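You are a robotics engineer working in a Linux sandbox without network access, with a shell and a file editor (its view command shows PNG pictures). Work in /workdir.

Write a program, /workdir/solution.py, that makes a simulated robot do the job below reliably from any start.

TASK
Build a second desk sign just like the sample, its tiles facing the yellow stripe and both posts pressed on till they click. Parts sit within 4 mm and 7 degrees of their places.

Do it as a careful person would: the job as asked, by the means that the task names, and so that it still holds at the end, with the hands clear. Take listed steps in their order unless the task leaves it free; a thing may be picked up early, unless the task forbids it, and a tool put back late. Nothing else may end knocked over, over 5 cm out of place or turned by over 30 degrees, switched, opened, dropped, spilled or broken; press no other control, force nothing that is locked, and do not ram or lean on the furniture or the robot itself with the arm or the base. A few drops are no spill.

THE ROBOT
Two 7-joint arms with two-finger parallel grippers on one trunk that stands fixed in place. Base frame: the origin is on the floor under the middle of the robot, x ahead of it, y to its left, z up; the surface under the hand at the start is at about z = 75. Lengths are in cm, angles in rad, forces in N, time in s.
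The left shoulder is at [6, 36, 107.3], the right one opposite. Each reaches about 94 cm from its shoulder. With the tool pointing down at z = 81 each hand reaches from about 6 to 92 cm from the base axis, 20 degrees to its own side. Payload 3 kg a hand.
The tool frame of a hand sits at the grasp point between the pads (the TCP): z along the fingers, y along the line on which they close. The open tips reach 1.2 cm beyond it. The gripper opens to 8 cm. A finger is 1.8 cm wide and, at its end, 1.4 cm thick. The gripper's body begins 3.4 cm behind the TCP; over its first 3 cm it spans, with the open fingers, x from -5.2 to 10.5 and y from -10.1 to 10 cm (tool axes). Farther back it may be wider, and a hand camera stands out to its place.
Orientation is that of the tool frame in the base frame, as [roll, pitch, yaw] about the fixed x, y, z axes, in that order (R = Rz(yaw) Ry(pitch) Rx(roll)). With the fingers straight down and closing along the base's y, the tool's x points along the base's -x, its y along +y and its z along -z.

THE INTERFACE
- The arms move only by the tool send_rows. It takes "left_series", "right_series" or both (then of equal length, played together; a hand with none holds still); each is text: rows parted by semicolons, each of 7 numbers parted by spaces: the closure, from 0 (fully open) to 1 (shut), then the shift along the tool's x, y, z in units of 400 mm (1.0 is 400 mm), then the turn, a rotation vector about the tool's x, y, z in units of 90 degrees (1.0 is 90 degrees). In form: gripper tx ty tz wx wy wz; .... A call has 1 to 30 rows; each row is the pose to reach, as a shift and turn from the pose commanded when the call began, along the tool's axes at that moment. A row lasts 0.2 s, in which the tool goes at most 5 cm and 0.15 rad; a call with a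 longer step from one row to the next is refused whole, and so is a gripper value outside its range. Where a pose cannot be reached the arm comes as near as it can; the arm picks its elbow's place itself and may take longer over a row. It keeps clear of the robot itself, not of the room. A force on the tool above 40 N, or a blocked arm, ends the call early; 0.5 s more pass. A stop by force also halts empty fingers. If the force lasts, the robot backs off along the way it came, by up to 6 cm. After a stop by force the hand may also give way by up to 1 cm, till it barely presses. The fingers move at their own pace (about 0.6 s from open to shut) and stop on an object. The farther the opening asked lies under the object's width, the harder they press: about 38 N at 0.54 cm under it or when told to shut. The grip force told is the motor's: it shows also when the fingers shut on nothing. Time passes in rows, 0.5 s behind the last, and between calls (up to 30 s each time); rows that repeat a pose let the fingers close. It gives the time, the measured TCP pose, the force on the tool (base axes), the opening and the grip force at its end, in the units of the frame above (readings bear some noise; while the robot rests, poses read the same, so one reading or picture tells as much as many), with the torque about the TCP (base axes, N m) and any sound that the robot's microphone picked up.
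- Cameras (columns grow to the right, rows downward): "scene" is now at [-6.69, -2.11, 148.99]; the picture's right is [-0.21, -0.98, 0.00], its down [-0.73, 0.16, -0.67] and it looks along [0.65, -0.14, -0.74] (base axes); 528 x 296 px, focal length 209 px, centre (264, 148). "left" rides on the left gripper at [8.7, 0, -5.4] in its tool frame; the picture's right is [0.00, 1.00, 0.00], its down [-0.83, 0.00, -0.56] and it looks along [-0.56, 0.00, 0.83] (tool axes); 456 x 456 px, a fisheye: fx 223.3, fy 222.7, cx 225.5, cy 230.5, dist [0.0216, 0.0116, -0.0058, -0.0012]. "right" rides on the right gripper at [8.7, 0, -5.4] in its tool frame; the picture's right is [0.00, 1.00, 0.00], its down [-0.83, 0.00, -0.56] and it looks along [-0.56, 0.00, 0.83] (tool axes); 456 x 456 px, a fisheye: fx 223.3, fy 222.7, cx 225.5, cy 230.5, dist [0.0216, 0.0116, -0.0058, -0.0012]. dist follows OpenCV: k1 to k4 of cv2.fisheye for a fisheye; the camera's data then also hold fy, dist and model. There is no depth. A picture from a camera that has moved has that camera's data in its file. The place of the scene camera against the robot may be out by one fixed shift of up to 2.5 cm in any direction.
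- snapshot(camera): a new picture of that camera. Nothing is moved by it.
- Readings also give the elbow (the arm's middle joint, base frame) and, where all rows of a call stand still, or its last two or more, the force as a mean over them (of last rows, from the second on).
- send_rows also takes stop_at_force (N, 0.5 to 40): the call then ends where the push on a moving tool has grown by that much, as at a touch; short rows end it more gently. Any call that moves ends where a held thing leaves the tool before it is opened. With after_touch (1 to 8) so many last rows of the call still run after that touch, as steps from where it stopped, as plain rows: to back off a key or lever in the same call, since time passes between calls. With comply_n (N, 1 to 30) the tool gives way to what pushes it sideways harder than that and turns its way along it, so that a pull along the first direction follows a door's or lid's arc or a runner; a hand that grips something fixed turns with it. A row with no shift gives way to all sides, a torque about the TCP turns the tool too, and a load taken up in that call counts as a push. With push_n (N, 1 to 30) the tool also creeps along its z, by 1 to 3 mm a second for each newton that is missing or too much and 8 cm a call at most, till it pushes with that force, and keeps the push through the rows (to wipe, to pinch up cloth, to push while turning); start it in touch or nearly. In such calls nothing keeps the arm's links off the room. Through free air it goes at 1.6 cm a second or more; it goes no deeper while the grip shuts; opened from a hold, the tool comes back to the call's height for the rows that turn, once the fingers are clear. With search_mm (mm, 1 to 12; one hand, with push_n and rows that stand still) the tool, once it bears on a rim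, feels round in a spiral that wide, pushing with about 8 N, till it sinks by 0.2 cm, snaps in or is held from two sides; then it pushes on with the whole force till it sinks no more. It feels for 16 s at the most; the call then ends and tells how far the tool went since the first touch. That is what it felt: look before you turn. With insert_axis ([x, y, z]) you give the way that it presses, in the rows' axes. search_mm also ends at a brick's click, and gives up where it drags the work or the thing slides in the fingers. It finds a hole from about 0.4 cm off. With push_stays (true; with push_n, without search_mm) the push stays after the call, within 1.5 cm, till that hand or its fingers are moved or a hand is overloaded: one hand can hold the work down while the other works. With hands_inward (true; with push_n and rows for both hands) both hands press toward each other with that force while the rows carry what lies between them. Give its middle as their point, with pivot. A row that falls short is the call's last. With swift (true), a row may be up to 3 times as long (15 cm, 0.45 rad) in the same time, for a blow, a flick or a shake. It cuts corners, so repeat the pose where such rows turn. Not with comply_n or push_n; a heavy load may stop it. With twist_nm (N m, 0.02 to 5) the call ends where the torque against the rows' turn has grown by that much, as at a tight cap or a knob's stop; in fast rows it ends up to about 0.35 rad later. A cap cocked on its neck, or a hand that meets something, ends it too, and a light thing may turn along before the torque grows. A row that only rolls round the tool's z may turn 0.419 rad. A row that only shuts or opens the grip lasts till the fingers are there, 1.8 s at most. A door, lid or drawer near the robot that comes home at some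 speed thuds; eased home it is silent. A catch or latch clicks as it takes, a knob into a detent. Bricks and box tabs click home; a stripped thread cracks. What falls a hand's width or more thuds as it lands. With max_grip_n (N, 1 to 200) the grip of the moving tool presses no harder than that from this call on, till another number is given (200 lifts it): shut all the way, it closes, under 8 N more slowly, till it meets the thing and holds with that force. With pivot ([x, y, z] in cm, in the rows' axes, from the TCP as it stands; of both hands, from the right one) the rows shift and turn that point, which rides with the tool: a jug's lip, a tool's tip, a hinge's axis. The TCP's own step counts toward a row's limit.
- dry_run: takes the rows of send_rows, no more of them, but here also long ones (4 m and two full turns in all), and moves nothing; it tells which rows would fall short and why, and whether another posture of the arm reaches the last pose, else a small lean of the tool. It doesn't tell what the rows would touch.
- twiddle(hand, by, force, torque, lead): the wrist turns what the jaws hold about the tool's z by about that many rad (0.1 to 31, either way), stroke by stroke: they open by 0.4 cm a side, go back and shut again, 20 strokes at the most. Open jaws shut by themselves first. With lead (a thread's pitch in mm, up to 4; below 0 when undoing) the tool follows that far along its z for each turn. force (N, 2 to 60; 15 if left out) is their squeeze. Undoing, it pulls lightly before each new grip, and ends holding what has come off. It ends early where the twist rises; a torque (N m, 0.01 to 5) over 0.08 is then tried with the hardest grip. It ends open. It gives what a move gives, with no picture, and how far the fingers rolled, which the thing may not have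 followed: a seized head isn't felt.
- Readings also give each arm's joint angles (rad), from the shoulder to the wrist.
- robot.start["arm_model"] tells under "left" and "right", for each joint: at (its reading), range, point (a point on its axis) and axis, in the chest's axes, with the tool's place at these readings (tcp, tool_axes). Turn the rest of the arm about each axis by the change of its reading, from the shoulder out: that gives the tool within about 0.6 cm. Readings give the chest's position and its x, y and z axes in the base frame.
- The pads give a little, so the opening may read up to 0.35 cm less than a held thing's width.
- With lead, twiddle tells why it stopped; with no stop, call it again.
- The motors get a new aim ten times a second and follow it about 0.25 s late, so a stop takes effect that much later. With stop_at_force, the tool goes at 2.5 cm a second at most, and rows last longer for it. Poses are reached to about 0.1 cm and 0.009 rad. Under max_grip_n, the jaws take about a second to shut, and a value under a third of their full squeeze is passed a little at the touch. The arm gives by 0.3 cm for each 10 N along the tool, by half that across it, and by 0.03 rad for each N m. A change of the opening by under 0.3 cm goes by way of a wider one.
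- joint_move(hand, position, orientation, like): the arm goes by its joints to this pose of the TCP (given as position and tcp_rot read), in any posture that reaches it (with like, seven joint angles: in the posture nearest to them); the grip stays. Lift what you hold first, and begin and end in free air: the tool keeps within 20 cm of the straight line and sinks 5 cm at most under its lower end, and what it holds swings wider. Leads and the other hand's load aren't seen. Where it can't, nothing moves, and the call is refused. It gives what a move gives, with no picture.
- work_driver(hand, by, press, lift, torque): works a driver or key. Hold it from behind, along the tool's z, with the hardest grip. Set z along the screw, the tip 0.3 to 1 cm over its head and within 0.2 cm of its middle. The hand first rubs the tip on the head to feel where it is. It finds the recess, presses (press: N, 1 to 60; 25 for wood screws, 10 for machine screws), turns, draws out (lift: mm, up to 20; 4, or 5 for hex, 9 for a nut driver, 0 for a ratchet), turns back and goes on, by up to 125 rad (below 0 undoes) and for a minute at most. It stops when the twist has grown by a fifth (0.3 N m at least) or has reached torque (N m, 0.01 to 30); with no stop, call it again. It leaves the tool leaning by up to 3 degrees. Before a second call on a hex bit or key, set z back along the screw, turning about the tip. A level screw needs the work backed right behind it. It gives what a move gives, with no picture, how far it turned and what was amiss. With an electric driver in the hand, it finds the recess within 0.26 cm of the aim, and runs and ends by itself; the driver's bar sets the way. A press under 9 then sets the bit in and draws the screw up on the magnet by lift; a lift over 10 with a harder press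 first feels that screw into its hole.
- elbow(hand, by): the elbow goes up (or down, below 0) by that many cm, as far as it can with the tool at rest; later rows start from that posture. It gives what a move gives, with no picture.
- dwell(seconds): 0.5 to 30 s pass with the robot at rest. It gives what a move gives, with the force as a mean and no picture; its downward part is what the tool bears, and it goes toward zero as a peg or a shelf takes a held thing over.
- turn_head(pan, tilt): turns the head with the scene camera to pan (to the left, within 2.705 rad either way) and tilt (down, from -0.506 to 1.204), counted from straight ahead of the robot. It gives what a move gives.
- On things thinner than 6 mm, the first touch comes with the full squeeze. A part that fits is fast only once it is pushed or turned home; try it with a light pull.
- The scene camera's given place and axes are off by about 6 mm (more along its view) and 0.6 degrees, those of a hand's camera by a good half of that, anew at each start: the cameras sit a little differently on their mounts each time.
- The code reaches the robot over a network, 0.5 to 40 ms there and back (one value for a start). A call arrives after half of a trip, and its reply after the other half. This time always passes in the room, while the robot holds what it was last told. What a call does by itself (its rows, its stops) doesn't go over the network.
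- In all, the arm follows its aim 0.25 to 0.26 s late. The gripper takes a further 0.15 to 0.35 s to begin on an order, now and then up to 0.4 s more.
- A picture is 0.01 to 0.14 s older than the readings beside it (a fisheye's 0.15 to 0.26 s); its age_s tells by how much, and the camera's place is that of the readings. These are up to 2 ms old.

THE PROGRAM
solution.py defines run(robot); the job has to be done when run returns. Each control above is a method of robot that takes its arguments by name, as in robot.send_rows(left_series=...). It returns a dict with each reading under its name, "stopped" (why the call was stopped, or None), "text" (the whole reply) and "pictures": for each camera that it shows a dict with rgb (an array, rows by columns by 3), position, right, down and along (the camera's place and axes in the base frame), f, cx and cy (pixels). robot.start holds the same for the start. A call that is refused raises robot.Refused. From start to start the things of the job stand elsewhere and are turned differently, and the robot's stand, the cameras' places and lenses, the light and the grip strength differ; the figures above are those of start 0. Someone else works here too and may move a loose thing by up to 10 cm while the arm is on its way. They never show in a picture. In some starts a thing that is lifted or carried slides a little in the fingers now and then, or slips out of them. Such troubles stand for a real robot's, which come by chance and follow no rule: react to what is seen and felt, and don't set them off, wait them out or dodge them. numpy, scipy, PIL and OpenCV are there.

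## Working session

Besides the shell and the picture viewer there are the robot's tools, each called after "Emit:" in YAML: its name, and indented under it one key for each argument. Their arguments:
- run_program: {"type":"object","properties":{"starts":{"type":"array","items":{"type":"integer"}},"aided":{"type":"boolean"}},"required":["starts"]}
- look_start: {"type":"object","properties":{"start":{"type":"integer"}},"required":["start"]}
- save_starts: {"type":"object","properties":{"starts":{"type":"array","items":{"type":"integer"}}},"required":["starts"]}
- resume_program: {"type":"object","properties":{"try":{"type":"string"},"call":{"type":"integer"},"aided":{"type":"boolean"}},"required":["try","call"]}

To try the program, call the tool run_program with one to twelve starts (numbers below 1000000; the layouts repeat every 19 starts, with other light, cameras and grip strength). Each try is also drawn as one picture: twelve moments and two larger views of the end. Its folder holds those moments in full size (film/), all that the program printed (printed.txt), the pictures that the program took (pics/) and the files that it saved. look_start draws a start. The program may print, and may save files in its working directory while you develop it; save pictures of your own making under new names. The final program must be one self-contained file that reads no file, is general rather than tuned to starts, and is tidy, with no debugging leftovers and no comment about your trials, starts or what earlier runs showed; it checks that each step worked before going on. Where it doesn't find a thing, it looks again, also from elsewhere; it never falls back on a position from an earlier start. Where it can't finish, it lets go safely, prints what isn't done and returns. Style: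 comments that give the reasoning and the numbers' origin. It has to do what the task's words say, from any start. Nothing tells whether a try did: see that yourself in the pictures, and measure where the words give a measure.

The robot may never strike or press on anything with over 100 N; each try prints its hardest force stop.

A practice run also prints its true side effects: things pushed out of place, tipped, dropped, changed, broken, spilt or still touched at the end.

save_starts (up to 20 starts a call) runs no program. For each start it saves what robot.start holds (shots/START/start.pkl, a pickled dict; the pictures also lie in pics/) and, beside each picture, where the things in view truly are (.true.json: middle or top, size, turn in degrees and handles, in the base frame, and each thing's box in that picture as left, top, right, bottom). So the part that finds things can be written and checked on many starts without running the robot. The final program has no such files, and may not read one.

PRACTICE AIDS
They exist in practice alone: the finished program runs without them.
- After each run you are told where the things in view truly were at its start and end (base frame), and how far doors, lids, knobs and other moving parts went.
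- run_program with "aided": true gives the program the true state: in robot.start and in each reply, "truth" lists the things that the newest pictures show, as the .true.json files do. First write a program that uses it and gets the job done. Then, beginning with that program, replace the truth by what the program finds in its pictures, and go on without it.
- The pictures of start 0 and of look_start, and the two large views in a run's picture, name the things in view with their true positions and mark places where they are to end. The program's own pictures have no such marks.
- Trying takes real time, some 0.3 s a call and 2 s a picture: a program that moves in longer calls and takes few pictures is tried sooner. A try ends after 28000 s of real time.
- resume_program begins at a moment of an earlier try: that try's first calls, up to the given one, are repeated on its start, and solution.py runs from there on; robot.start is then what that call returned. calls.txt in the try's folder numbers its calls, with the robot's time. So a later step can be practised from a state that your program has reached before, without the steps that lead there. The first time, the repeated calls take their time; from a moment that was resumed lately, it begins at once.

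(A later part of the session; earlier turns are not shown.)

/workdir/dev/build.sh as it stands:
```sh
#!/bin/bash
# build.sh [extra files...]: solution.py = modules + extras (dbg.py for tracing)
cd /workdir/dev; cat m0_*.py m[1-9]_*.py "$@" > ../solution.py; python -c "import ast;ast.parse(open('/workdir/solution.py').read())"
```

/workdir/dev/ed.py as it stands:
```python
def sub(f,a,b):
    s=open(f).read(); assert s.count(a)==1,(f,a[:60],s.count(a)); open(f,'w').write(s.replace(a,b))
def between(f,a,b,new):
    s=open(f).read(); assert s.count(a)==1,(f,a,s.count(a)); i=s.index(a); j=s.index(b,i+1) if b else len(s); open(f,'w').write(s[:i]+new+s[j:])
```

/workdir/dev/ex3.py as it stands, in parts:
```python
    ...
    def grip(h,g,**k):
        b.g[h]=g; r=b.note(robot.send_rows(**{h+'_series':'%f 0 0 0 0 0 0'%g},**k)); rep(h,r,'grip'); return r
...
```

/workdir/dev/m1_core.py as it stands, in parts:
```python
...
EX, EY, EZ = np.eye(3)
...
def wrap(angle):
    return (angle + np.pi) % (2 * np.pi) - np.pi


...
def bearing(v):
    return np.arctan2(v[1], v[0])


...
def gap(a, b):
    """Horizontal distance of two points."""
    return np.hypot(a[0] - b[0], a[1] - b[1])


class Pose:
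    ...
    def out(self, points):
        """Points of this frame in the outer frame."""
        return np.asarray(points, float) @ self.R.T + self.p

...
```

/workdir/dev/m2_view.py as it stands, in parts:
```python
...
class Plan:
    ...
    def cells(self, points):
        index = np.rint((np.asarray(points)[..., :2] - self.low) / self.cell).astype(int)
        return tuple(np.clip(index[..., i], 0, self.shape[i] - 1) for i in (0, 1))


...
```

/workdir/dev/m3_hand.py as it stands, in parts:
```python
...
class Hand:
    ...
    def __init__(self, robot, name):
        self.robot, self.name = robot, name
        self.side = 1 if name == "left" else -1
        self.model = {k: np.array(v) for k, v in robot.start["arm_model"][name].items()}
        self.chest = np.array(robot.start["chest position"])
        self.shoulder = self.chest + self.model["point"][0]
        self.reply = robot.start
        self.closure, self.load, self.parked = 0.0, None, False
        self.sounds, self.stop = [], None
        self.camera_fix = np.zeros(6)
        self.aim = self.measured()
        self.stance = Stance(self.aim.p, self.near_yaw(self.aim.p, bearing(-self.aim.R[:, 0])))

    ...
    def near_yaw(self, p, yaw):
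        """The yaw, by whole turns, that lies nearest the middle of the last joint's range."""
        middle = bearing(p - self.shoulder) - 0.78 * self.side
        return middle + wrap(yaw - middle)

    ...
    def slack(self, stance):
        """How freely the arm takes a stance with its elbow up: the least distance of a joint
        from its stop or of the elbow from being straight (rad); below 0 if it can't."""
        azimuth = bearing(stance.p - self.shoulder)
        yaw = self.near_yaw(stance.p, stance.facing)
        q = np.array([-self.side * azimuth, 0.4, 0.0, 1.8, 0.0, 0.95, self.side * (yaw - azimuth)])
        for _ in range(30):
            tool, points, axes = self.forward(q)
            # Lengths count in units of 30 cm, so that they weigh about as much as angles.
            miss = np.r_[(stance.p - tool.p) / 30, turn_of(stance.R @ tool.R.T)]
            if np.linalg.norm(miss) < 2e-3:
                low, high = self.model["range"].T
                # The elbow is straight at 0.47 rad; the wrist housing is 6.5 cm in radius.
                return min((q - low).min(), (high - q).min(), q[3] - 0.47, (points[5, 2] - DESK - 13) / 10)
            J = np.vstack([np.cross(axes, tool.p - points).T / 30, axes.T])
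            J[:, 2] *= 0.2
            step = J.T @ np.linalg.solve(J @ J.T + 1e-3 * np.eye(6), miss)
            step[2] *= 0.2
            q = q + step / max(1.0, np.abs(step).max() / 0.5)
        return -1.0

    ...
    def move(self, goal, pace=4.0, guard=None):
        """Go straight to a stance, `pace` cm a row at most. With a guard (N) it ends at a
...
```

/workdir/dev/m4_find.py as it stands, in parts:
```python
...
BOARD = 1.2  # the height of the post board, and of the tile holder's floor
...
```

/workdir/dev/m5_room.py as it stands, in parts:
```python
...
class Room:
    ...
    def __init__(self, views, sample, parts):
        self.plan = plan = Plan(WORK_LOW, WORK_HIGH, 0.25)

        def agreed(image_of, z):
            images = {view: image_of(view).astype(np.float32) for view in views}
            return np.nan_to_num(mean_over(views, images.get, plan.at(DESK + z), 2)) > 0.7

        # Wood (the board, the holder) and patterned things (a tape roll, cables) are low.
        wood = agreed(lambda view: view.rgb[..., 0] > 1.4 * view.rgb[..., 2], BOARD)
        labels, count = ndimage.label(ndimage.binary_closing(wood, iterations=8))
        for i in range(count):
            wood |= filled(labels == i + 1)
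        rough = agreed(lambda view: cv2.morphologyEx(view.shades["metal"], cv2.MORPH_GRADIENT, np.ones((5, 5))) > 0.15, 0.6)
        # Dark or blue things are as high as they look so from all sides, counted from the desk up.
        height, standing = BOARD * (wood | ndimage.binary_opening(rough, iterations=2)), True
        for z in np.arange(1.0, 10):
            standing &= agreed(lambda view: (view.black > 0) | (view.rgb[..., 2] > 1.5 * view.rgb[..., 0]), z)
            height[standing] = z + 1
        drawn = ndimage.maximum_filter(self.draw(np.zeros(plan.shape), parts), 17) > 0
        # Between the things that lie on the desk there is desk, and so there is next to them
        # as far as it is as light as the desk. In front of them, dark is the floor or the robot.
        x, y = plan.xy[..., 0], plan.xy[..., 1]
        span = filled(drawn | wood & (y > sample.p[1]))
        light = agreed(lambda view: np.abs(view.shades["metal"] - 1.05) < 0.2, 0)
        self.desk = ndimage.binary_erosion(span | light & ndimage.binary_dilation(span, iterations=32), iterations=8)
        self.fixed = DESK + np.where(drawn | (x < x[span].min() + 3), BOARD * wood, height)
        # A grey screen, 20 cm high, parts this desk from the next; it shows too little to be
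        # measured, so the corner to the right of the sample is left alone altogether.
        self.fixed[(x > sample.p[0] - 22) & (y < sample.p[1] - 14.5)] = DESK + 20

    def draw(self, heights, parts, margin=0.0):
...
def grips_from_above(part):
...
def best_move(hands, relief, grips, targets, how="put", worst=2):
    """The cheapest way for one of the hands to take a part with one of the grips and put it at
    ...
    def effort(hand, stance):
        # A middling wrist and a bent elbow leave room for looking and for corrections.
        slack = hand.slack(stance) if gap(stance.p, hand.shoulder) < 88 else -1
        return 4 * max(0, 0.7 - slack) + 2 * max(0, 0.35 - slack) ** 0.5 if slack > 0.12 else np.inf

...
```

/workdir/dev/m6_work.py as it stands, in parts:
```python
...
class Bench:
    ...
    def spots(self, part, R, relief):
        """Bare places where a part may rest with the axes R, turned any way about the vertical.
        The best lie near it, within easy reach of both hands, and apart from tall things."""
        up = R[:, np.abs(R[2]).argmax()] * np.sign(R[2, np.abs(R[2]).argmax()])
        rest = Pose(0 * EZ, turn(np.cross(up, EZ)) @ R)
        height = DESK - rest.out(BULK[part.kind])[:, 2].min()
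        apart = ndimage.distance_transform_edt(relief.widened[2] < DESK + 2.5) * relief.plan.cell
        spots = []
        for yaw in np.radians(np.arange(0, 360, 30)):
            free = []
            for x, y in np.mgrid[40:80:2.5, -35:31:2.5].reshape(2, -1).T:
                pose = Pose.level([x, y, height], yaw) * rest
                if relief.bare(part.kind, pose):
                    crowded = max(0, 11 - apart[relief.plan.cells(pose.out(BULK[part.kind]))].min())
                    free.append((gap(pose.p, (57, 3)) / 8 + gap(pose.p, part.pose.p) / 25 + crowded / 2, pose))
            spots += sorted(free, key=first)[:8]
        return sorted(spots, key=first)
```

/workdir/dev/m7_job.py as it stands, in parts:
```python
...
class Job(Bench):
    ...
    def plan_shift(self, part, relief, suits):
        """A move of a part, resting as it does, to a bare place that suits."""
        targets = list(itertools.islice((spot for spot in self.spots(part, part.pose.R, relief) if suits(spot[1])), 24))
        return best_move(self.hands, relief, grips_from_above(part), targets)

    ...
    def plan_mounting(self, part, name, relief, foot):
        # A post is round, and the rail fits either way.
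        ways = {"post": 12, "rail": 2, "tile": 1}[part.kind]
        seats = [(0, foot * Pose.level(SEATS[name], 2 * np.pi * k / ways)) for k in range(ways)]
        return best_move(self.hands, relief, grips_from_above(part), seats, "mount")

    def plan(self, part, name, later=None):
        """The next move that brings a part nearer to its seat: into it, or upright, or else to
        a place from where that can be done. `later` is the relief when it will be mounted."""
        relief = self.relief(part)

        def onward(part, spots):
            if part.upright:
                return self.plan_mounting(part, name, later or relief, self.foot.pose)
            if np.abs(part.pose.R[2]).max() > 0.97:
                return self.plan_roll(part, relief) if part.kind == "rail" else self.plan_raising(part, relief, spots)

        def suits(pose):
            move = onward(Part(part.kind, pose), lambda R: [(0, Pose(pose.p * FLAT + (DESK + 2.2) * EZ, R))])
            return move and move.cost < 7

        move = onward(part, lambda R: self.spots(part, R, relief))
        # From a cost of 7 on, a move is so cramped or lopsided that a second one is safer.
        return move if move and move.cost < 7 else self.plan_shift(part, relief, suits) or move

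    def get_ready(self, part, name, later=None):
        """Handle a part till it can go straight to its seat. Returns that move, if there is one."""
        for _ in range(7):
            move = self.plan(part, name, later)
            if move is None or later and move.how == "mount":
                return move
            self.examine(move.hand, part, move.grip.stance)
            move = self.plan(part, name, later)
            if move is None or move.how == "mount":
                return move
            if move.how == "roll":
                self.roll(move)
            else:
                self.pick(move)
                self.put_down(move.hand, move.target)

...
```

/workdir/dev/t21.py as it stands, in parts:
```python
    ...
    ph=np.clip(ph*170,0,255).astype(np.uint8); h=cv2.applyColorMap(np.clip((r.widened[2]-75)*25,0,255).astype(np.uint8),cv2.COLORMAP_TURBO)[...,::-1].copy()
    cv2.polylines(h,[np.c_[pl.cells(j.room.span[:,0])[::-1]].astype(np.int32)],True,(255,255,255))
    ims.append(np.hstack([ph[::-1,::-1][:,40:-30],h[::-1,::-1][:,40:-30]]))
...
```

View /tmp/h.png

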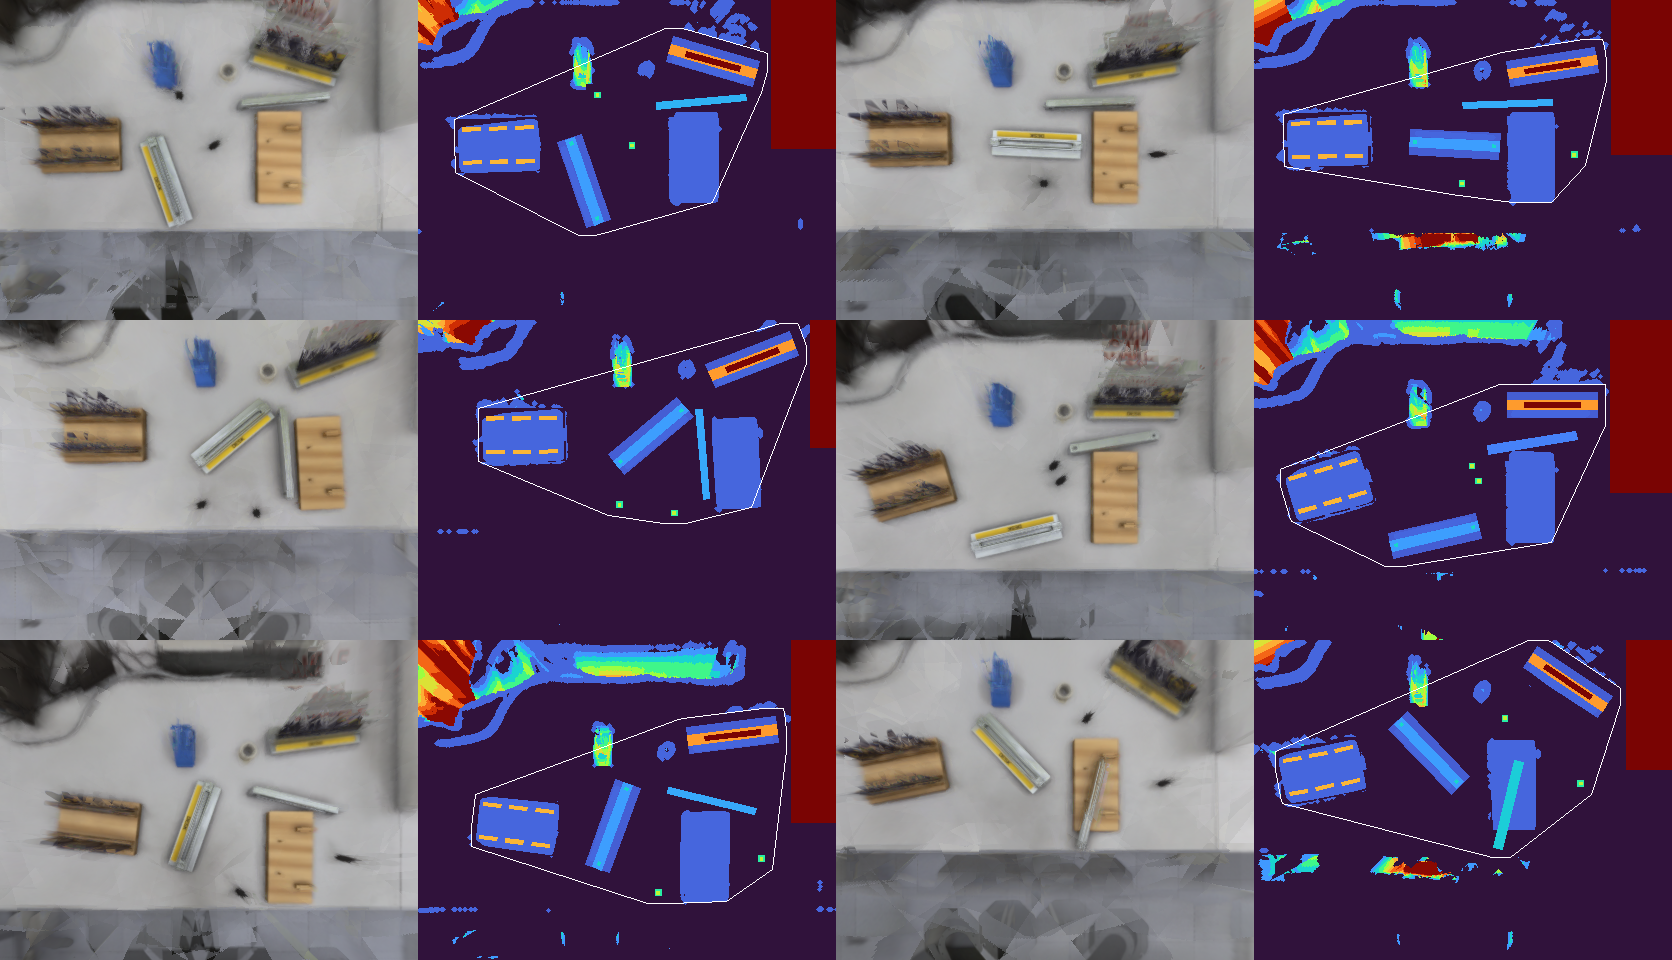

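```bash
cd /workdir/dev; python - <<'EOF'
from ed import *
f='m5_room.py'
sub(f,'''        wood = agreed(lambda view: view.rgb[..., 0] > 1.4 * view.rgb[..., 2], BOARD)
''','''        striped = self.draw(np.zeros(plan.shape), [part for part in parts if part.kind in ("foot", "sample")]) > 0
        wood = agreed(lambda view: view.rgb[..., 0] > 1.4 * view.rgb[..., 2], BOARD) & ~striped
''')
sub(f,'''        slack = hand.slack(stance) if gap(stance.p, hand.shoulder) < 88 else -1
''','''        slack = hand.slack(stance)
''')
f='m3_hand.py'
sub(f,'''        azimuth = bearing(stance.p - self.shoulder)
        yaw = self.near_yaw(stance.p, stance.facing)
''','''        key = (*np.rint(2 * stance.p), round(30 * wrap(stance.facing)), round(50 * stance.pitch))
        if key not in self.slacks:
            # The wrist, 20.7 cm behind the TCP, gets 81 cm from the shoulder at most.
            near = np.linalg.norm(stance.out(-20.7 * EZ) - self.shoulder) < 81.5
            self.slacks[key] = self.solve(stance) if near else -1.0
        return self.slacks[key]

    def solve(self, stance):
        """The slack, by damped Newton steps from a posture with the elbow up."""
        azimuth = bearing(stance.p - self.shoulder)
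        yaw = self.near_yaw(stance.p, stance.facing)
''')
sub(f,'''        self.sounds, self.stop = [], None
''','''        self.sounds, self.stop, self.slacks = [], None, {}
''')
f='m6_work.py'
sub(f,'''        return sorted(spots, key=first)
''','''        spots.sort(key=first)
        return [(cost - spots[0][0], pose) for cost, pose in spots]
''')
f='m7_job.py'
sub(f,'''            return move and move.cost < 7

''','''            return move and move.cost < 6

''')
sub(f,'''        return move if move and move.cost < 7 else self.plan_shift(part, relief, suits) or move''','''        if move and (move.cost < 7 or move.how != "mount"):
            return move
        return self.plan_shift(part, relief, suits) or move''')
sub(f,'''        # From a cost of 7 on, a move is so cramped or lopsided that a second one is safer.''','''        # From a cost of 7 on, mounting is so cramped or lopsided that a move before it is safer.''')
sub('t21.py',"""    cv2.polylines(h,[np.c_[pl.cells(j.room.span[:,0])[::-1]].astype(np.int32)],True,(255,255,255))""","""    h[j.room.desk&~ndimage.binary_erosion(j.room.desk)]=255""")
EOF
(python tplan.py 1 2 6 7 8  > /tmp/a.txt 2>&1 &  python tplan.py 10 13 14 15 17 18 > /tmp/b.txt 2>&1; wait); cat /tmp/a.txt /tmp/b.txt;  python t21.py 6 2 7 10 2>&1 | grep -v Warn | tail -3
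```

```text
1 rail put r p0.00 off5 c10.4 | rail roll l p0.00 off2 c1.0 2s
2 post put r p0.60 off1 c5.4 | post put r p0.87 off1 c2.3 3s
6 rail put r p0.00 off0 c6.3 8s
7 rail put r p0.00 off3 c7.5 | rail roll l p0.00 off3 c2.5 | tile 1: tile mount l p0.17 off0 c4.9 2s
8 foot put r p0.00 off0 c1.0 | rail roll r p0.00 off2 c1.0 | rail put r p-0.17 off0 c7.4 | rail: rail mount r p0.17 off1 c5.2 9s
10 post put r p-0.33 off0 c3.8 | tile 1: tile mount l p0.33 off0 c5.1 16s
13 rail put r p0.60 off7 c18.0 9s
14 rail put r p0.00 off0 c3.1 | rail roll r p0.00 off2 c1.0 2s
15 rail put r p0.00 off0 c0.9 | rail: rail mount l p0.33 off3 c6.0 11s
17 post put r p0.87 off1 c2.7 1s
18 rail: rail mount r p-0.17 off2 c4.7 1s
  ph=np.dstack([np.nan_to_num(np.nanmedian([np.where(s,a,np.nan) for a,s in (v.sample(v.rgb[...,c].copy(),pl.at(76)) for v in V)],axis=0)) for c in range(3)])
```

View /tmp/h.png

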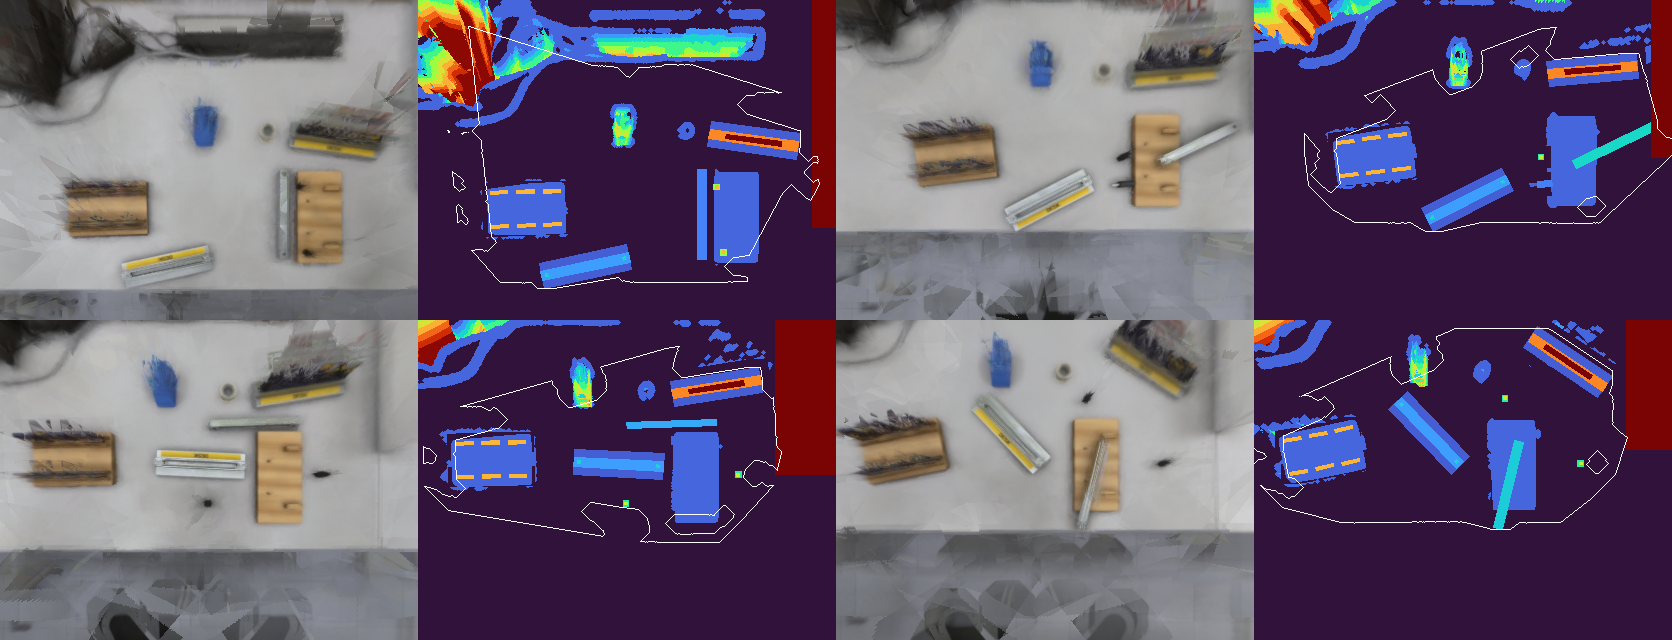

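```bash
cd /workdir/dev; python - <<'EOF'
from ed import *
f='m7_job.py'
sub(f,'''        return best_move(self.hands, relief, grips_from_above(part), seats, "mount")''','''        # Lopsided or steep grips are good enough for moving a part, but not for fitting it.
        grips = [grip for grip in grips_from_above(part) if grip.cost < 4.5 and abs(grip.stance.pitch) < 0.4]
        return best_move(self.hands, relief, grips, seats, "mount")''')
between(f,'''        move = onward(part, lambda R: self.spots''','''    def get_ready''','''        return onward(part, lambda R: self.spots(part, R, relief)) or self.plan_shift(part, relief, suits)

''')
EOF
./build.sh dbg.py
```

```text
(no output)
```

Emit:
run_program:
  starts: [58,59,64,65,67,70]
  aided: true

```text
start 58: the program ran to its end; ended at 2263 s after 1414 calls; force stops 1, the hardest at 40 N; side effects: none; picture: runs/014_start58/film.png
truly, at the start (base frame, cm): sign foot middle [62.6, 8.3, 76.5], turned -161.0 degrees; number eight tile middle [67.2, 36.2, 79.0], turned -88.0 degrees; number two tile middle [67.6, 23.0, 79.0], turned -88.0 degrees; arrow tile middle [75.6, 36.5, 79.0], turned -88.0 degrees; number four tile middle [75.8, 29.9, 79.0], turned -88.0 degrees; top rail middle [82.5, -21.0, 76.1], turned -85.0 degrees; sign post middle [84.1, 5.0, 77.7], turned -26.0 degrees; sign post middle [71.5, -3.6, 77.7], turned -95.0 degrees; post holder middle [68.5, -20.0, 76.0], turned -90.0 degrees; clear tape roll middle [90.1, -7.2, 75.6], turned -90.0 degrees; sample sign middle [92.5, -23.9, 80.2], turned -106.0 degrees; number three tile middle [67.4, 29.6, 79.0], turned -88.0 degrees; empty tape core middle [92.2, 8.3, 78.7], turned 100.0 degrees; tape dispenser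 middle [91.2, 8.7, 77.6], turned -90.0 degrees; tile holder middle [71.6, 29.7, 76.1], turned -88.0 degrees; number six tile middle [76.0, 23.3, 79.0], turned -88.0 degrees
truly, at the end (base frame, cm): sign foot middle [62.6, 8.4, 76.5], turned -161.0 degrees; number eight tile middle [67.2, 36.2, 79.0], turned -89.0 degrees; number two tile middle [55.0, 20.0, 75.4], turned -172.0 degrees; arrow tile middle [75.6, 36.4, 79.0], turned -88.0 degrees; number four tile middle [75.8, 29.9, 79.0], turned -88.0 degrees; top rail middle [64.9, -2.5, 75.8], turned -144.0 degrees; sign post middle [71.8, 11.6, 79.8], turned -61.0 degrees; sign post middle [53.3, 5.1, 79.8], turned -140.0 degrees; stapler arm middle [63.1, -65.1, 79.1], turned to -0.0 degrees (shut 0.0, open 9.0); number three tile middle [67.4, 29.6, 79.0], turned -88.0 degrees; stapler middle [63.0, -65.0, 76.6], turned -20.0 degrees
truly, parts that move: stapler arm turns from 0 (shut) to 9 (open) degrees: -0 at the start, -0 to -0 on the way, -0 at the end; front right aerial turns from 0 (shut) to -75 (open) degrees: -16.2 at the start, -16.2 to -16.2 on the way, -16.2 at the end; tape end slides from 0 (shut) to 90 (open) mm: 0 at the start, 0 to 0 on the way, 0 at the end; right aerial turns from 0 (shut) to -75 (open) degrees: -5.1 at the start, -5.1 to -5.1 on the way, -5.1 at the end; cable flap turns from 0 (shut) to 100 (open) degrees: 27 at the start, 27 to 27 on the way, 27 at the end
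Looking again: the post has slid in the fingers.
Looking again: a part slipped out of the left hand.
Looking again: there is no way to bring the part for 'tile 1' to its seat.
Looking again: there is no way to bring the part for 'tile 1' to its seat.
Looking again: there is no way to bring the part for 'tile 1' to its seat.
Looking again: there is no way to bring the part for 'tile 1' to its seat.
Looking again: there is no way to bring the part for 'tile 1' to its seat.
Looking again: there is no way to bring the part for 'tile 1' to its seat.
Looking again: there is no way to bring the part for 'tile 1' to its seat.
Looking again: there is no way to bring the part for 'tile 1' to its seat.
Not done: rail, tile 1, tile 2, tile 3, tile 4.

start 59: the program ran to its end; ended at 1541 s after 935 calls; force stops 0; side effects: none; picture: runs/014_start59/film.png
truly, at the start (base frame, cm): sign foot middle [57.9, -3.5, 76.5], turned -63.0 degrees; number eight tile middle [64.1, 26.1, 79.0], turned -83.0 degrees; number two tile middle [65.7, 13.0, 79.0], turned -83.0 degrees; arrow tile middle [72.4, 27.1, 79.0], turned -83.0 degrees; number four tile middle [73.3, 20.6, 79.0], turned -83.0 degrees; top rail middle [71.7, -40.3, 76.6], turned 116.0 degrees; sign post middle [61.8, -22.0, 75.8], turned -175.0 degrees; sign post middle [68.6, -21.9, 77.7], turned -125.0 degrees; post holder middle [67.7, -30.4, 76.0], turned -90.0 degrees; number three tile middle [64.9, 19.5, 79.0], turned -83.0 degrees; tile holder middle [69.1, 20.1, 76.1], turned -83.0 degrees; number six tile middle [74.1, 14.0, 79.0], turned -83.0 degrees; sample sign middle [90.4, -34.8, 80.2], turned -85.0 degrees; clear tape roll middle [90.1, -17.2, 75.6], turned -90.0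 degrees; empty tape core middle [92.2, -1.7, 78.7], turned 100.0 degrees; tape dispenser middle [91.2, -1.3, 77.6], turned -90.0 degrees
truly, at the end (base frame, cm): sign foot middle [57.8, -3.5, 76.5], turned -63.0 degrees; number eight tile middle [58.8, -5.4, 78.8], turned -63.0 degrees; number two tile middle [54.8, 2.5, 78.8], turned -63.0 degrees; arrow tile middle [60.9, -9.4, 78.8], turned -63.0 degrees; number four tile middle [56.8, -1.4, 78.8], turned -63.0 degrees; top rail middle [57.9, -3.4, 81.6], turned -63.0 degrees; sign post middle [53.3, 5.3, 79.8], turned 179.0 degrees; sign post middle [62.3, -12.3, 79.8], turned -160.0 degrees; post holder middle [67.7, -30.4, 76.0], turned -90.0 degrees; number three tile middle [65.0, 19.5, 79.0], turned -83.0 degrees
truly, parts that move: front right aerial turns from 0 (shut) to -75 (open) degrees: -16.2 at the start, -16.2 to -16.2 on the way, -16.2 at the end; right aerial turns from 0 (shut) to -75 (open) degrees: -5.1 at the start, -5.1 to -5.1 on the way, -5.1 at the end; tape end slides from 0 (shut) to 90 (open) mm: 0 at the start, 0 to 0 on the way, 0 at the end; cable flap turns from 0 (shut) to 100 (open) degrees: 27 at the start, 27 to 27 on the way, 27 at the end; stapler arm turns from 0 (shut) to 9 (open) degrees: -0 at the start, -0 to -0 on the way, -0 at the end; router power button slides from 0 (shut) to 2 (open) mm: -0 at the start, -0 to -0 on the way, -0 at the end
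Looking again: the part for 'rail' is not in sight.
Looking again: the part jams on the way into its seat.
Looking again: the part jams on the way into its seat.
Looking again: the part for 'rail' is not in sight.
Looking again: the part jams on the way into its seat.
Looking again: the part jams on the way into its seat.
Looking again: the part jams on the way into its seat.
The sign is built.

start 64: the program ran to its end; ended at 1396 s after 777 calls; force stops 0; side effects: sg eight on the floor; picture: runs/014_start64/film.png
truly, at the start (base frame, cm): sign foot middle [71.8, -0.3, 76.5], turned 87.0 degrees; number eight tile middle [68.6, 38.1, 79.0], turned -89.0 degrees; number two tile middle [68.9, 24.9, 79.0], turned -89.0 degrees; arrow tile middle [77.0, 38.3, 79.0], turned -89.0 degrees; number four tile middle [77.2, 31.7, 79.0], turned -89.0 degrees; top rail middle [81.9, -13.6, 76.1], turned 92.0 degrees; sign post middle [62.0, -2.1, 77.7], turned -27.0 degrees; sign post middle [69.2, -30.2, 77.7], turned 152.0 degrees; number three tile middle [68.8, 31.5, 79.0], turned -89.0 degrees; tile holder middle [73.0, 31.6, 76.1], turned -89.0 degrees; number six tile middle [77.3, 25.1, 79.0], turned -89.0 degrees; post holder middle [68.5, -20.0, 76.0], turned -90.0 degrees; front right aerial middle [97.0, 45.3, 82.0], turned to -16.2 degrees (shut 0.0, open -75.0)
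truly, at the end (base frame, cm): sign foot middle [70.8, 1.7, 76.5], turned 100.0 degrees; number eight tile middle [42.1, -17.3, 0.4], turned 16.0 degrees; number two tile middle [72.1, -5.0, 78.8], turned 100.0 degrees; arrow tile middle [54.7, 9.1, 77.8], turned 70.0 degrees; number four tile middle [71.3, -0.6, 78.8], turned 100.0 degrees; top rail middle [67.4, 17.5, 75.8], turned 1.0 degrees; sign post middle [72.6, -8.0, 79.8], turned -52.0 degrees; sign post middle [69.1, 11.3, 79.8], turned 172.0 degrees; stapler arm middle [63.1, -65.0, 79.1], turned to -0.0 degrees (shut 0.0, open 9.0); number three tile middle [68.7, 31.5, 79.0], turned -89.0 degrees; stapler middle [63.0, -65.0, 76.6], turned -20.0 degrees
truly, parts that move: front right aerial turns from 0 (shut) to -75 (open) degrees: -16.2 at the start, -16.2 to -16.2 on the way, -16.2 at the end; stapler arm turns from 0 (shut) to 9 (open) degrees: -0 at the start, -0 to -0 on the way, -0 at the end; tape end slides from 0 (shut) to 90 (open) mm: 0 at the start, 0 to 0 on the way, 0 at the end; right aerial turns from 0 (shut) to -75 (open) degrees: -5.1 at the start, -5.1 to -5.1 on the way, -5.1 at the end; cable flap turns from 0 (shut) to 100 (open) degrees: 27 at the start, 27 to 27 on the way, 27 at the end; pairing button slides from 0 (shut) to 2 (open) mm: -0 at the start, -0 to -0 on the way, -0 at the end; router power button slides from 0 (shut) to 2 (open) mm: -0 at the start, -0 to -0 on the way, -0 at the end; wi-fi button slides from 0 (shut) to 2 (open) mm: -0 at the start, -0 to -0 on the way, -0 at the end
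Looking again: a part slipped out of the right hand.
Looking again: a part slipped out of the left hand.
Looking again: a part slipped out of the left hand.
Looking again: a tile does not bear the print that it should.
Looking again: a tile does not bear the print that it should.
Looking again: a tile does not bear the print that it should.
Looking again: a tile does not bear the print that it should.
Looking again: the foot is not where it was seen.
Looking again: a tile does not bear the print that it should.
Looking again: a tile does not bear the print that it should.
Not done: rail, tile 3.

start 65: the program ran to its end; ended at 1570 s after 910 calls; force stops 0; side effects: none; picture: runs/014_start65/film.png
truly, at the start (base frame, cm): sign foot middle [78.9, -8.3, 76.5], turned -50.0 degrees; number eight tile middle [74.9, 30.5, 79.0], turned -89.0 degrees; number two tile middle [75.0, 17.3, 79.0], turned -89.0 degrees; arrow tile middle [83.3, 30.6, 79.0], turned -89.0 degrees; number four tile middle [83.3, 24.0, 79.0], turned -89.0 degrees; top rail middle [74.3, -21.3, 76.1], turned 5.0 degrees; sign post middle [59.6, -14.2, 77.7], turned -60.0 degrees; sign post middle [61.7, -0.5, 77.7], turned -91.0 degrees; post holder middle [72.0, -30.2, 76.0], turned -87.0 degrees; number three tile middle [74.9, 23.9, 79.0], turned -89.0 degrees; tile holder middle [79.1, 23.9, 76.1], turned -89.0 degrees; number six tile middle [83.4, 17.4, 79.0], turned -89.0 degrees; clear tape roll middle [95.1, -17.2, 75.6], turned -90.0 degrees; sample sign middle [97.9, -33.7, 80.2], turned -69.0 degrees
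truly, at the end (base frame, cm): sign foot middle [72.3, -2.6, 76.5], turned -102.0 degrees; number eight tile middle [71.9, -4.6, 78.8], turned -102.0 degrees; number two tile middle [73.7, 4.0, 78.8], turned -102.0 degrees; arrow tile middle [70.9, -9.1, 78.8], turned -102.0 degrees; number four tile middle [72.8, -0.3, 78.8], turned -102.0 degrees; top rail middle [63.7, 13.0, 75.8], turned -102.0 degrees; sign post middle [70.2, -12.2, 79.8], turned -99.0 degrees; sign post middle [74.4, 7.1, 79.8], turned -103.0 degrees
truly, parts that move: front right aerial turns from 0 (shut) to -75 (open) degrees: -16.2 at the start, -16.2 to -16.2 on the way, -16.2 at the end; right aerial turns from 0 (shut) to -75 (open) degrees: -5.1 at the start, -5.1 to -5.1 on the way, -5.1 at the end; tape end slides from 0 (shut) to 90 (open) mm: 0 at the start, 0 to 0 on the way, 0 at the end; cable flap turns from 0 (shut) to 100 (open) degrees: 27 at the start, 27 to 27 on the way, 27 at the end; router power button slides from 0 (shut) to 2 (open) mm: -0 at the start, -0 to -0 on the way, -0 at the end
Looking again: a part slipped out of the right hand.
Looking again: a part slipped out of the right hand.
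Looking again: the right arm was stopped: stopped in row 2 (right hand): the held thing left the tool; the commanded pose is now the measured one.
Looking again: the post has slid in the fingers.
Looking again: the post has slid in the fingers.
Looking again: the post has slid in the fingers.
Looking again: the part jams on the way into its seat.
Looking again: the part jams on the way into its seat.
Looking again: the part jams on the way into its seat.
Looking again: the rail has slid in the fingers.
Not done: rail.

start 67: the program ran to its end; ended at 1405 s after 736 calls; force stops 0; side effects: none; picture: runs/014_start67/film.png
truly, at the start (base frame, cm): sign foot middle [79.6, 6.1, 76.5], turned -136.0 degrees; number eight tile middle [69.8, 38.7, 79.0], turned -79.0 degrees; number two tile middle [72.4, 25.7, 79.0], turned -79.0 degrees; arrow tile middle [78.0, 40.3, 79.0], turned -79.0 degrees; number four tile middle [79.3, 33.8, 79.0], turned -79.0 degrees; top rail middle [66.6, -13.6, 77.0], turned 166.0 degrees; sign post middle [72.0, -31.8, 77.7], turned 68.0 degrees; sign post middle [88.3, -12.9, 77.7], turned 24.0 degrees; post holder middle [71.7, -15.2, 76.0], turned -90.0 degrees
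truly, at the end (base frame, cm): sign foot middle [79.6, 6.1, 76.5], turned -136.0 degrees; number eight tile middle [78.0, 4.5, 78.8], turned -136.0 degrees; number two tile middle [84.5, 10.7, 78.8], turned -137.0 degrees; arrow tile middle [74.7, 1.5, 78.8], turned -137.0 degrees; number four tile middle [81.2, 7.7, 78.8], turned -137.0 degrees; top rail middle [66.6, -13.6, 77.0], turned 166.0 degrees; sign post middle [72.5, -0.7, 79.8], turned 51.0 degrees; sign post middle [86.7, 12.9, 79.8], turned 34.0 degrees; number three tile middle [71.0, 32.2, 79.0], turned -79.0 degrees; stapler arm middle [68.1, -65.1, 79.1], turned to -0.0 degrees (shut 0.0, open 9.0)
truly, parts that move: stapler arm turns from 0 (shut) to 9 (open) degrees: -0 at the start, -0 to -0 on the way, -0 at the end; front right aerial turns from 0 (shut) to -75 (open) degrees: -16.2 at the start, -16.2 to -16.2 on the way, -16.2 at the end; tape end slides from 0 (shut) to 90 (open) mm: 0 at the start, 0 to 0 on the way, 0 at the end; cable flap turns from 0 (shut) to 100 (open) degrees: 27 at the start, 27 to 27 on the way, 27 at the end; right aerial turns from 0 (shut) to -75 (open) degrees: -5.1 at the start, -5.1 to -5.1 on the way, -5.1 at the end; router power button slides from 0 (shut) to 2 (open) mm: -0 at the start, -0 to -0 on the way, -0 at the end; pairing button slides from 0 (shut) to 2 (open) mm: -0 at the start, -0 to -0 on the way, -0 at the end
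Looking again: not every tile of the sample has its like in the holder.
Looking again: not every tile of the sample has its like in the holder.
Looking again: not every tile of the sample has its like in the holder.
Looking again: not every tile of the sample has its like in the holder.
Looking again: the right arm was stopped: right hand out of reach, approached as far as the arm can.
Looking again: not every tile of the sample has its like in the holder.
Looking again: the fingers met something on their way down.
Looking again: the fingers met something on their way down.
Looking again: the fingers met something on their way down.
Looking again: the fingers met something on their way down.
Not done: rail.

start 70: the program ran to its end; ended at 372 s after 209 calls; force stops 0; side effects: none; picture: runs/014_start70/film.png
truly, at the start (base frame, cm): sign foot middle [53.8, 4.7, 76.5], turned 103.0 degrees; number eight tile middle [60.6, 36.6, 79.0], turned -74.0 degrees; number two tile middle [64.3, 23.9, 79.0], turned -74.0 degrees; arrow tile middle [68.7, 38.9, 79.0], turned -74.0 degrees; number four tile middle [70.5, 32.6, 79.0], turned -74.0 degrees; top rail middle [77.3, -19.6, 75.8], turned 99.0 degrees; sign post middle [71.4, -4.6, 77.7], turned 118.0 degrees; sign post middle [67.6, -6.3, 77.7], turned -117.0 degrees; number three tile middle [62.4, 30.2, 79.0], turned -74.0 degrees; tile holder middle [66.5, 31.4, 76.1], turned -74.0 degrees; number six tile middle [72.3, 26.2, 79.0], turned -74.0 degrees; post holder middle [63.5, -20.0, 76.0], turned -90.0 degrees; clear tape roll middle [85.1, -7.2, 75.6], turned -90.0 degrees; sample sign middle [86.6, -24.7, 80.2], turned -90.0 degrees; empty tape core middle [87.2,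 8.4, 78.7], turned 100.0 degrees; tape dispenser middle [86.2, 8.7, 77.6], turned -90.0 degrees
truly, at the end (base frame, cm): sign foot middle [53.8, 4.7, 76.5], turned 103.0 degrees; number eight tile middle [60.6, 36.6, 79.0], turned -74.0 degrees; number two tile middle [64.3, 23.9, 79.0], turned -74.0 degrees; arrow tile middle [68.7, 38.9, 79.0], turned -74.0 degrees; number four tile middle [70.5, 32.6, 79.0], turned -74.0 degrees; top rail middle [70.3, 4.8, 75.8], turned 158.0 degrees; sign post middle [51.6, 14.3, 79.8], turned 105.0 degrees; sign post middle [56.1, -4.8, 79.8], turned -139.0 degrees; post holder middle [63.8, -20.0, 76.0], turned -91.0 degrees; tape end middle [82.7, -7.1, 75.6], slid to 0.0 (shut 0.0, open 9.0); tape dispenser middle [86.2, 8.7, 77.6], turned -90.0 degrees; number six tile middle [72.3, 26.2, 79.0], turned -74.0 degrees; empty tape core middle [87.2, 8.4, 78.7], turned 100.0 degrees; tape spindle middle [87.2, 8.7, 78.7], turned 90.0 degrees; clear tape roll middle [85.1, -7.2, 75.6], turned -90.0 degrees; number three tile middle [62.4, 30.2, 79.0], turned -74.0 degrees
truly, parts that move: stapler arm turns from 0 (shut) to 9 (open) degrees: -0 at the start, -0 to -0 on the way, -0 at the end; front right aerial turns from 0 (shut) to -75 (open) degrees: -16.2 at the start, -16.2 to -16.2 on the way, -16.2 at the end; right aerial turns from 0 (shut) to -75 (open) degrees: -5.1 at the start, -5.1 to -5.1 on the way, -5.1 at the end; tape end slides from 0 (shut) to 90 (open) mm: 0 at the start, 0 to 0 on the way, 0 at the end; cable flap turns from 0 (shut) to 100 (open) degrees: 27 at the start, 27 to 27 on the way, 27 at the end
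Looking again: not every tile of the sample has its like in the holder.
EXCEPTION               else np.zeros(plan.shape) for z in levels]) ** 2
                     ^^^^^^^^^^^^^^^^^^^^^^^^^^^^^^^^^^^^^^^^^^^
ValueError: setting an array element with a sequence. The requested array has an inhomogeneous shape after 1 dimensions. The detected shape was (25,) + inhomogeneous part.
```

```bash
cd /workdir/runs; cat > ../dev/lg.sh <<'EOF'
#!/bin/bash
# lg.sh RUN FROM TO [pattern to drop]: compact trace between robot times
awk -v a=$2 -v b=$3 '{if ($1+0>0) t=$1+0; if (t>=a && t<=b) print}' /workdir/runs/$1*/out.txt | grep -v "${4:-zzzz}" | sed -E 's/ cpu[0-9]+//; s/ +/ /g; s/stop: stopped in row [0-9]+ \((left|right) hand\): the/stop/; s/heard: None//; s/\[ /[/g; s/ \]/]/g; s/force on.*t[ol]* \[/F [/' | cut -c1-${W:-210}
EOF
chmod +x ../dev/lg.sh; ../dev/lg.sh 014_start58 110 640 "locate_foot\|check_load\| tile@\|sample@\| enter"
```

```text
 122.4 = match_tiles [0.98, 0.98, 0.98, 0.97]
 122.4 = survey 
 foot@[62.58 8.33 75.] y-161 up[0. 0. 1.] s1.00
 post@[84.16 4.95 76.8] y-8 up[0. 0. 1.] s0.98
 post@[71.52 -3.65 76.8] y4 up[0. 0. 1.] s0.94
 tile[tile 4]@[75.56 36.44 79.] y-92 up[0. 0. 1.] s0.87
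 tile[tile 2]@[75.75 29.83 79.] y-91 up[0. 0. 1.] s0.89
 tile[tile 3]@[67.15 36.18 79.] y-89 up[0. 0. 1.] s0.83
 tile[tile 1]@[67.53 23.05 79.] y-88 up[0. 0. 1.] s0.71
 rail@[82.43 -20.95 76.06] y95 up[0. 1. 0.01] s0.69
 122.4 place_foot
 131.6 = examine rail@[82.46 -20.96 76.01] y95 up[0. 1. 0.01] s0.59
 131.6 pick Move(put right S[82.02 -15.98 77.52] y95 p0.00 w1.6 o3.4 -> S[66.59 0.37 77.6] y35 p0.00 c10.4)
 144.8 = pick opening 1.55
 144.8 put_down right P[62.5 -2.5 76.1] y35.1
 156.5 * call 71 stop force on the t  [66.6 0.3 77.53] F [0.2 0.6 -0.8]
 166.3 = examine rail@[62.5 -2.52 76.06] y35 up[-0.01 1. -0.] s0.68
 166.3 roll Move(roll right S[61.54 -1.17 78.44] y35 p0.00 w0.0 o0.0 -> S[60.38 0.46 78.44] y35 p0.00 c1.0)
 174.4 * call 85 stop force on the t  [61.52 -1.07 78.43] F [0.7 -0.3 -0.6]
 189.2 = examine rail@[61.94 -1.84 75.62] y36 up[-0. -0. 1.] s0.80
 189.2 pick Move(put right S[61.94 -1.84 76.32] y36 p0.00 w2.2 o4.0 -> S[65. -2.5 76.5] y36 p-0.00 c1.1)
 204.8 = pick opening 2.17
 204.8 put_down right P[65. -2.5 75.8] y36.0
 212.8 * call 107 stop force on the t  [64.97 -2.43 76.34] F [-0.1 -1.1 -0.2]
 215.8 mount post@[84.16 4.95 76.8] y-8 up[0. 0. 1.] s0.98 left post
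 232.1 = examine post@[84.13 5.02 76.8] y-6 up[0. 0. 1.] s0.81
 232.1 pick Move(mount left S[84.13 5.02 77.8] y15 p-0.33 w1.6 o3.4 -> S[71.93 11.6 79.8] y-20 p-0.33 c3.5)
 246.9 = pick opening 1.49
 252.7 = end_offset 0.02
 265.9 * call 142 stop: None heard: snap [71.83 11.65 79.83] F [-2.3 -1.2 1.8]
 271.5 = work_in True miss [0.09 -0.03 -0.02] 0.51(2 2 0) 0.29(1 -1 -0) 0.18(-1 -1 -1) 0.12(1 0 1) -0.02(3 -0 2) -0.02(2 -2 6) -0.02(1 0 8) -0.02(-0 -1 10) -0.02(1 -1 13) -0.02(0 1 5)
 279.5 = confirm post@[-9.9 0.07 3.78] y120 up[-0. -0. 1.] s0.81
 279.5 mount post@[71.52 -3.65 76.8] y4 up[0. 0. 1.] s0.94 right post
 286.4 = examine post@[71.51 -3.61 76.8] y4 up[0. 0. 1.] s0.90
 286.4 pick Move(mount left S[71.51 -3.61 77.8] y285 p0.00 w1.6 o3.4 -> S[53.23 5.07 79.8] y-89 p0.00 c0.3)
 301.1 = pick opening 1.43
 306.7 = end_offset 1.16
 306.7 !! TROUBLE the post has slid in the fingers
 306.7 free_hands
 307.9 put_down left P[55. 17.5 76.8] y-10.5
 313.8 * call 179 stop force on the to  [54.99 17.47 78.91] F [0. 0.1 0.3]
 322.9 survey 1
 376.2 = survey 
 foot@[62.56 8.37 75.] y-161 up[0. 0. 1.] s1.00
 post@[55.03 17.61 76.8] y1 up[0. 0. 1.] s0.95
 tile[tile 2]@[75.74 29.85 79.] y-84 up[0. 0. 1.] s0.78
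 tile[tile 4]@[75.53 36.43 79.] y-91 up[0. 0. 1.] s0.89
 tile[tile 3]@[67.16 36.2 79.] y-90 up[0. 0. 1.] s0.88
 tile[tile 1]@[67.56 23.02 79.] y-87 up[0. 0. 1.] s0.65
 rail@[64.92 -2.45 75.72] y36 up[-0. 0. 1.] s0.88
 post@[71.92 11.59 78.78] y-41 up[-0. -0. 1.] s1.00
 376.2 place_foot
 376.2 mount post@[55.03 17.61 76.8] y1 up[0. 0. 1.] s0.95 right post
 383.4 = examine post@[55.02 17.61 76.8] y-5 up[0. 0. 1.] s0.92
 383.4 pick Move(mount left S[55.02 17.61 77.8] y0 p0.00 w1.6 o3.4 -> S[53.22 5.07 79.8] y-36 p0.00 c0.2)
 396.6 = pick opening 1.49
 401.8 = end_offset 0.00
 415.1 * call 239 stop: None heard: snap [53.28 5.08 79.76] F [3.7 -0.3 0.7]
 420.6 = work_in True miss [-0.03 -0.01 -0.01] 0.53(-0 -1 -1) 0.41(-0 -2 -1) 0.22(-1 0 -0) 0.13(-0 -0 -0) -0.01(-3 1 0) -0.01(-1 -1 5) -0.01(3 -2 7) -0.01(1 -4 11) -0.01(2 -2 14) -0.01(1 2 6)
 428.5 = confirm post@[9.86 0.05 3.8] y120 up[-0. -0. 1.] s0.92
 428.5 mount tile[tile 1]@[67.56 23.02 79.] y-87 up[0. 0. 1.] s0.65 tile 1
 435.4 = examine tile[tile 1]@[67.58 23.07 79.] y-88 up[0. 0. 1.] s0.70
 435.4 pick Move(mount left S[67.58 23.07 80.4] y-88 p0.00 w0.8 o2.6 -> S[68.92 10.6 80.2] y-161 p0.00 c0.4)
 447.9 = pick opening 0.75
 452.0 * call 268 stop held thing left  [64.43 17.8 86.28] F [-0.2 -0.2 0.2]
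 452.0 !! TROUBLE a part slipped out of the left hand
 452.0 free_hands
 460.6 survey 2
 512.8 = survey 
 foot@[62.56 8.38 75.] y-161 up[0. 0. 1.] s1.00
 tile[tile 4]@[75.48 36.4 79.] y-91 up[0. 0. 1.] s0.95
 tile[tile 2]@[75.63 29.81 79.] y-90 up[0. 0. 1.] s0.90
 tile[tile 3]@[67.18 36.21 79.] y-89 up[0. 0. 1.] s0.83
 tile[tile 1]@[96.04 -18.66 76.68] y-12 up[-0.11 -0.99 0.05] s0.51
 rail@[64.93 -2.44 75.71] y36 up[-0. 0.01 1.] s0.93
 post@[71.91 11.61 78.78] y-41 up[-0. -0. 1.] s1.00
 post@[53.28 5.06 78.8] y-41 up[-0. -0. 1.] s1.00
 512.8 place_foot
 512.8 mount tile[tile 1]@[96.04 -18.66 76.68] y-12 up[-0.11 -0.99 0.05] s0.51 tile 1
 512.8 !! TROUBLE there is no way to bring the part for 'tile 1' to its seat
 512.8 free_hands
 518.3 survey 3
 571.1 = survey 
 foot@[62.55 8.37 75.] y-161 up[0. 0. 1.] s1.00
 tile[tile 3]@[67.18 36.22 79.] y-90 up[0. 0. 1.] s0.87
 tile[tile 4]@[75.51 36.42 79.] y-91 up[0. 0. 1.] s0.87
 tile[tile 2]@[75.68 29.83 79.] y-89 up[0. 0. 1.] s0.80
 tile[tile 1]@[95.64 -19.68 76.64] y-16 up[-0.19 -0.98 -0.] s0.52
 rail@[64.93 -2.45 75.76] y36 up[0. 0. 1.] s0.95
 post@[71.91 11.59 78.78] y-41 up[-0. -0. 1.] s1.00
 post@[53.27 5.05 78.8] y-41 up[-0. -0. 1.] s1.00
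 571.1 place_foot
 571.1 mount tile[tile 1]@[95.64 -19.68 76.64] y-16 up[-0.19 -0.98 -0.] s0.52 tile 1
 571.1 !! TROUBLE there is no way to bring the part for 'tile 1' to its seat
 571.1 free_hands
 576.8 survey 4
 626.3 = survey 
 foot@[62.55 8.33 75.] y-161 up[0. 0. 1.] s1.00
 tile[tile 4]@[75.51 36.37 79.] y-91 up[0. 0. 1.] s0.91
 tile[tile 2]@[75.67 29.8 79.] y-90 up[0. 0. 1.] s0.90
 tile[tile 3]@[67.2 36.19 79.] y-89 up[0. 0. 1.] s0.82
 tile[tile 1]@[57.86 20.12 75.3] y101 up[-0.05 1. 0.] s0.52
 rail@[64.92 -2.47 75.76] y36 up[-0. 0. 1.] s0.94
 post@[71.92 11.54 78.78] y-41 up[-0. -0. 1.] s1.00
 post@[53.27 5.02 78.8] y-41 up[-0. -0. 1.] s1.00
 626.3 place_foot
 626.3 mount tile[tile 1]@[57.86 20.12 75.3] y101 up[-0.05 1. 0.] s0.52 tile 1
 634.1 = examine tile[tile 1]@[57.42 20.1 75.34] y101 up[0. 1. -0.05] s0.97
 634.1 pick Move(put left S[57.42 20.1 76.29] y11 p0.00 w4.4 o6.2 -> S[54.99 20.05 76.35] y-79 p-0.05 c0.5)
```

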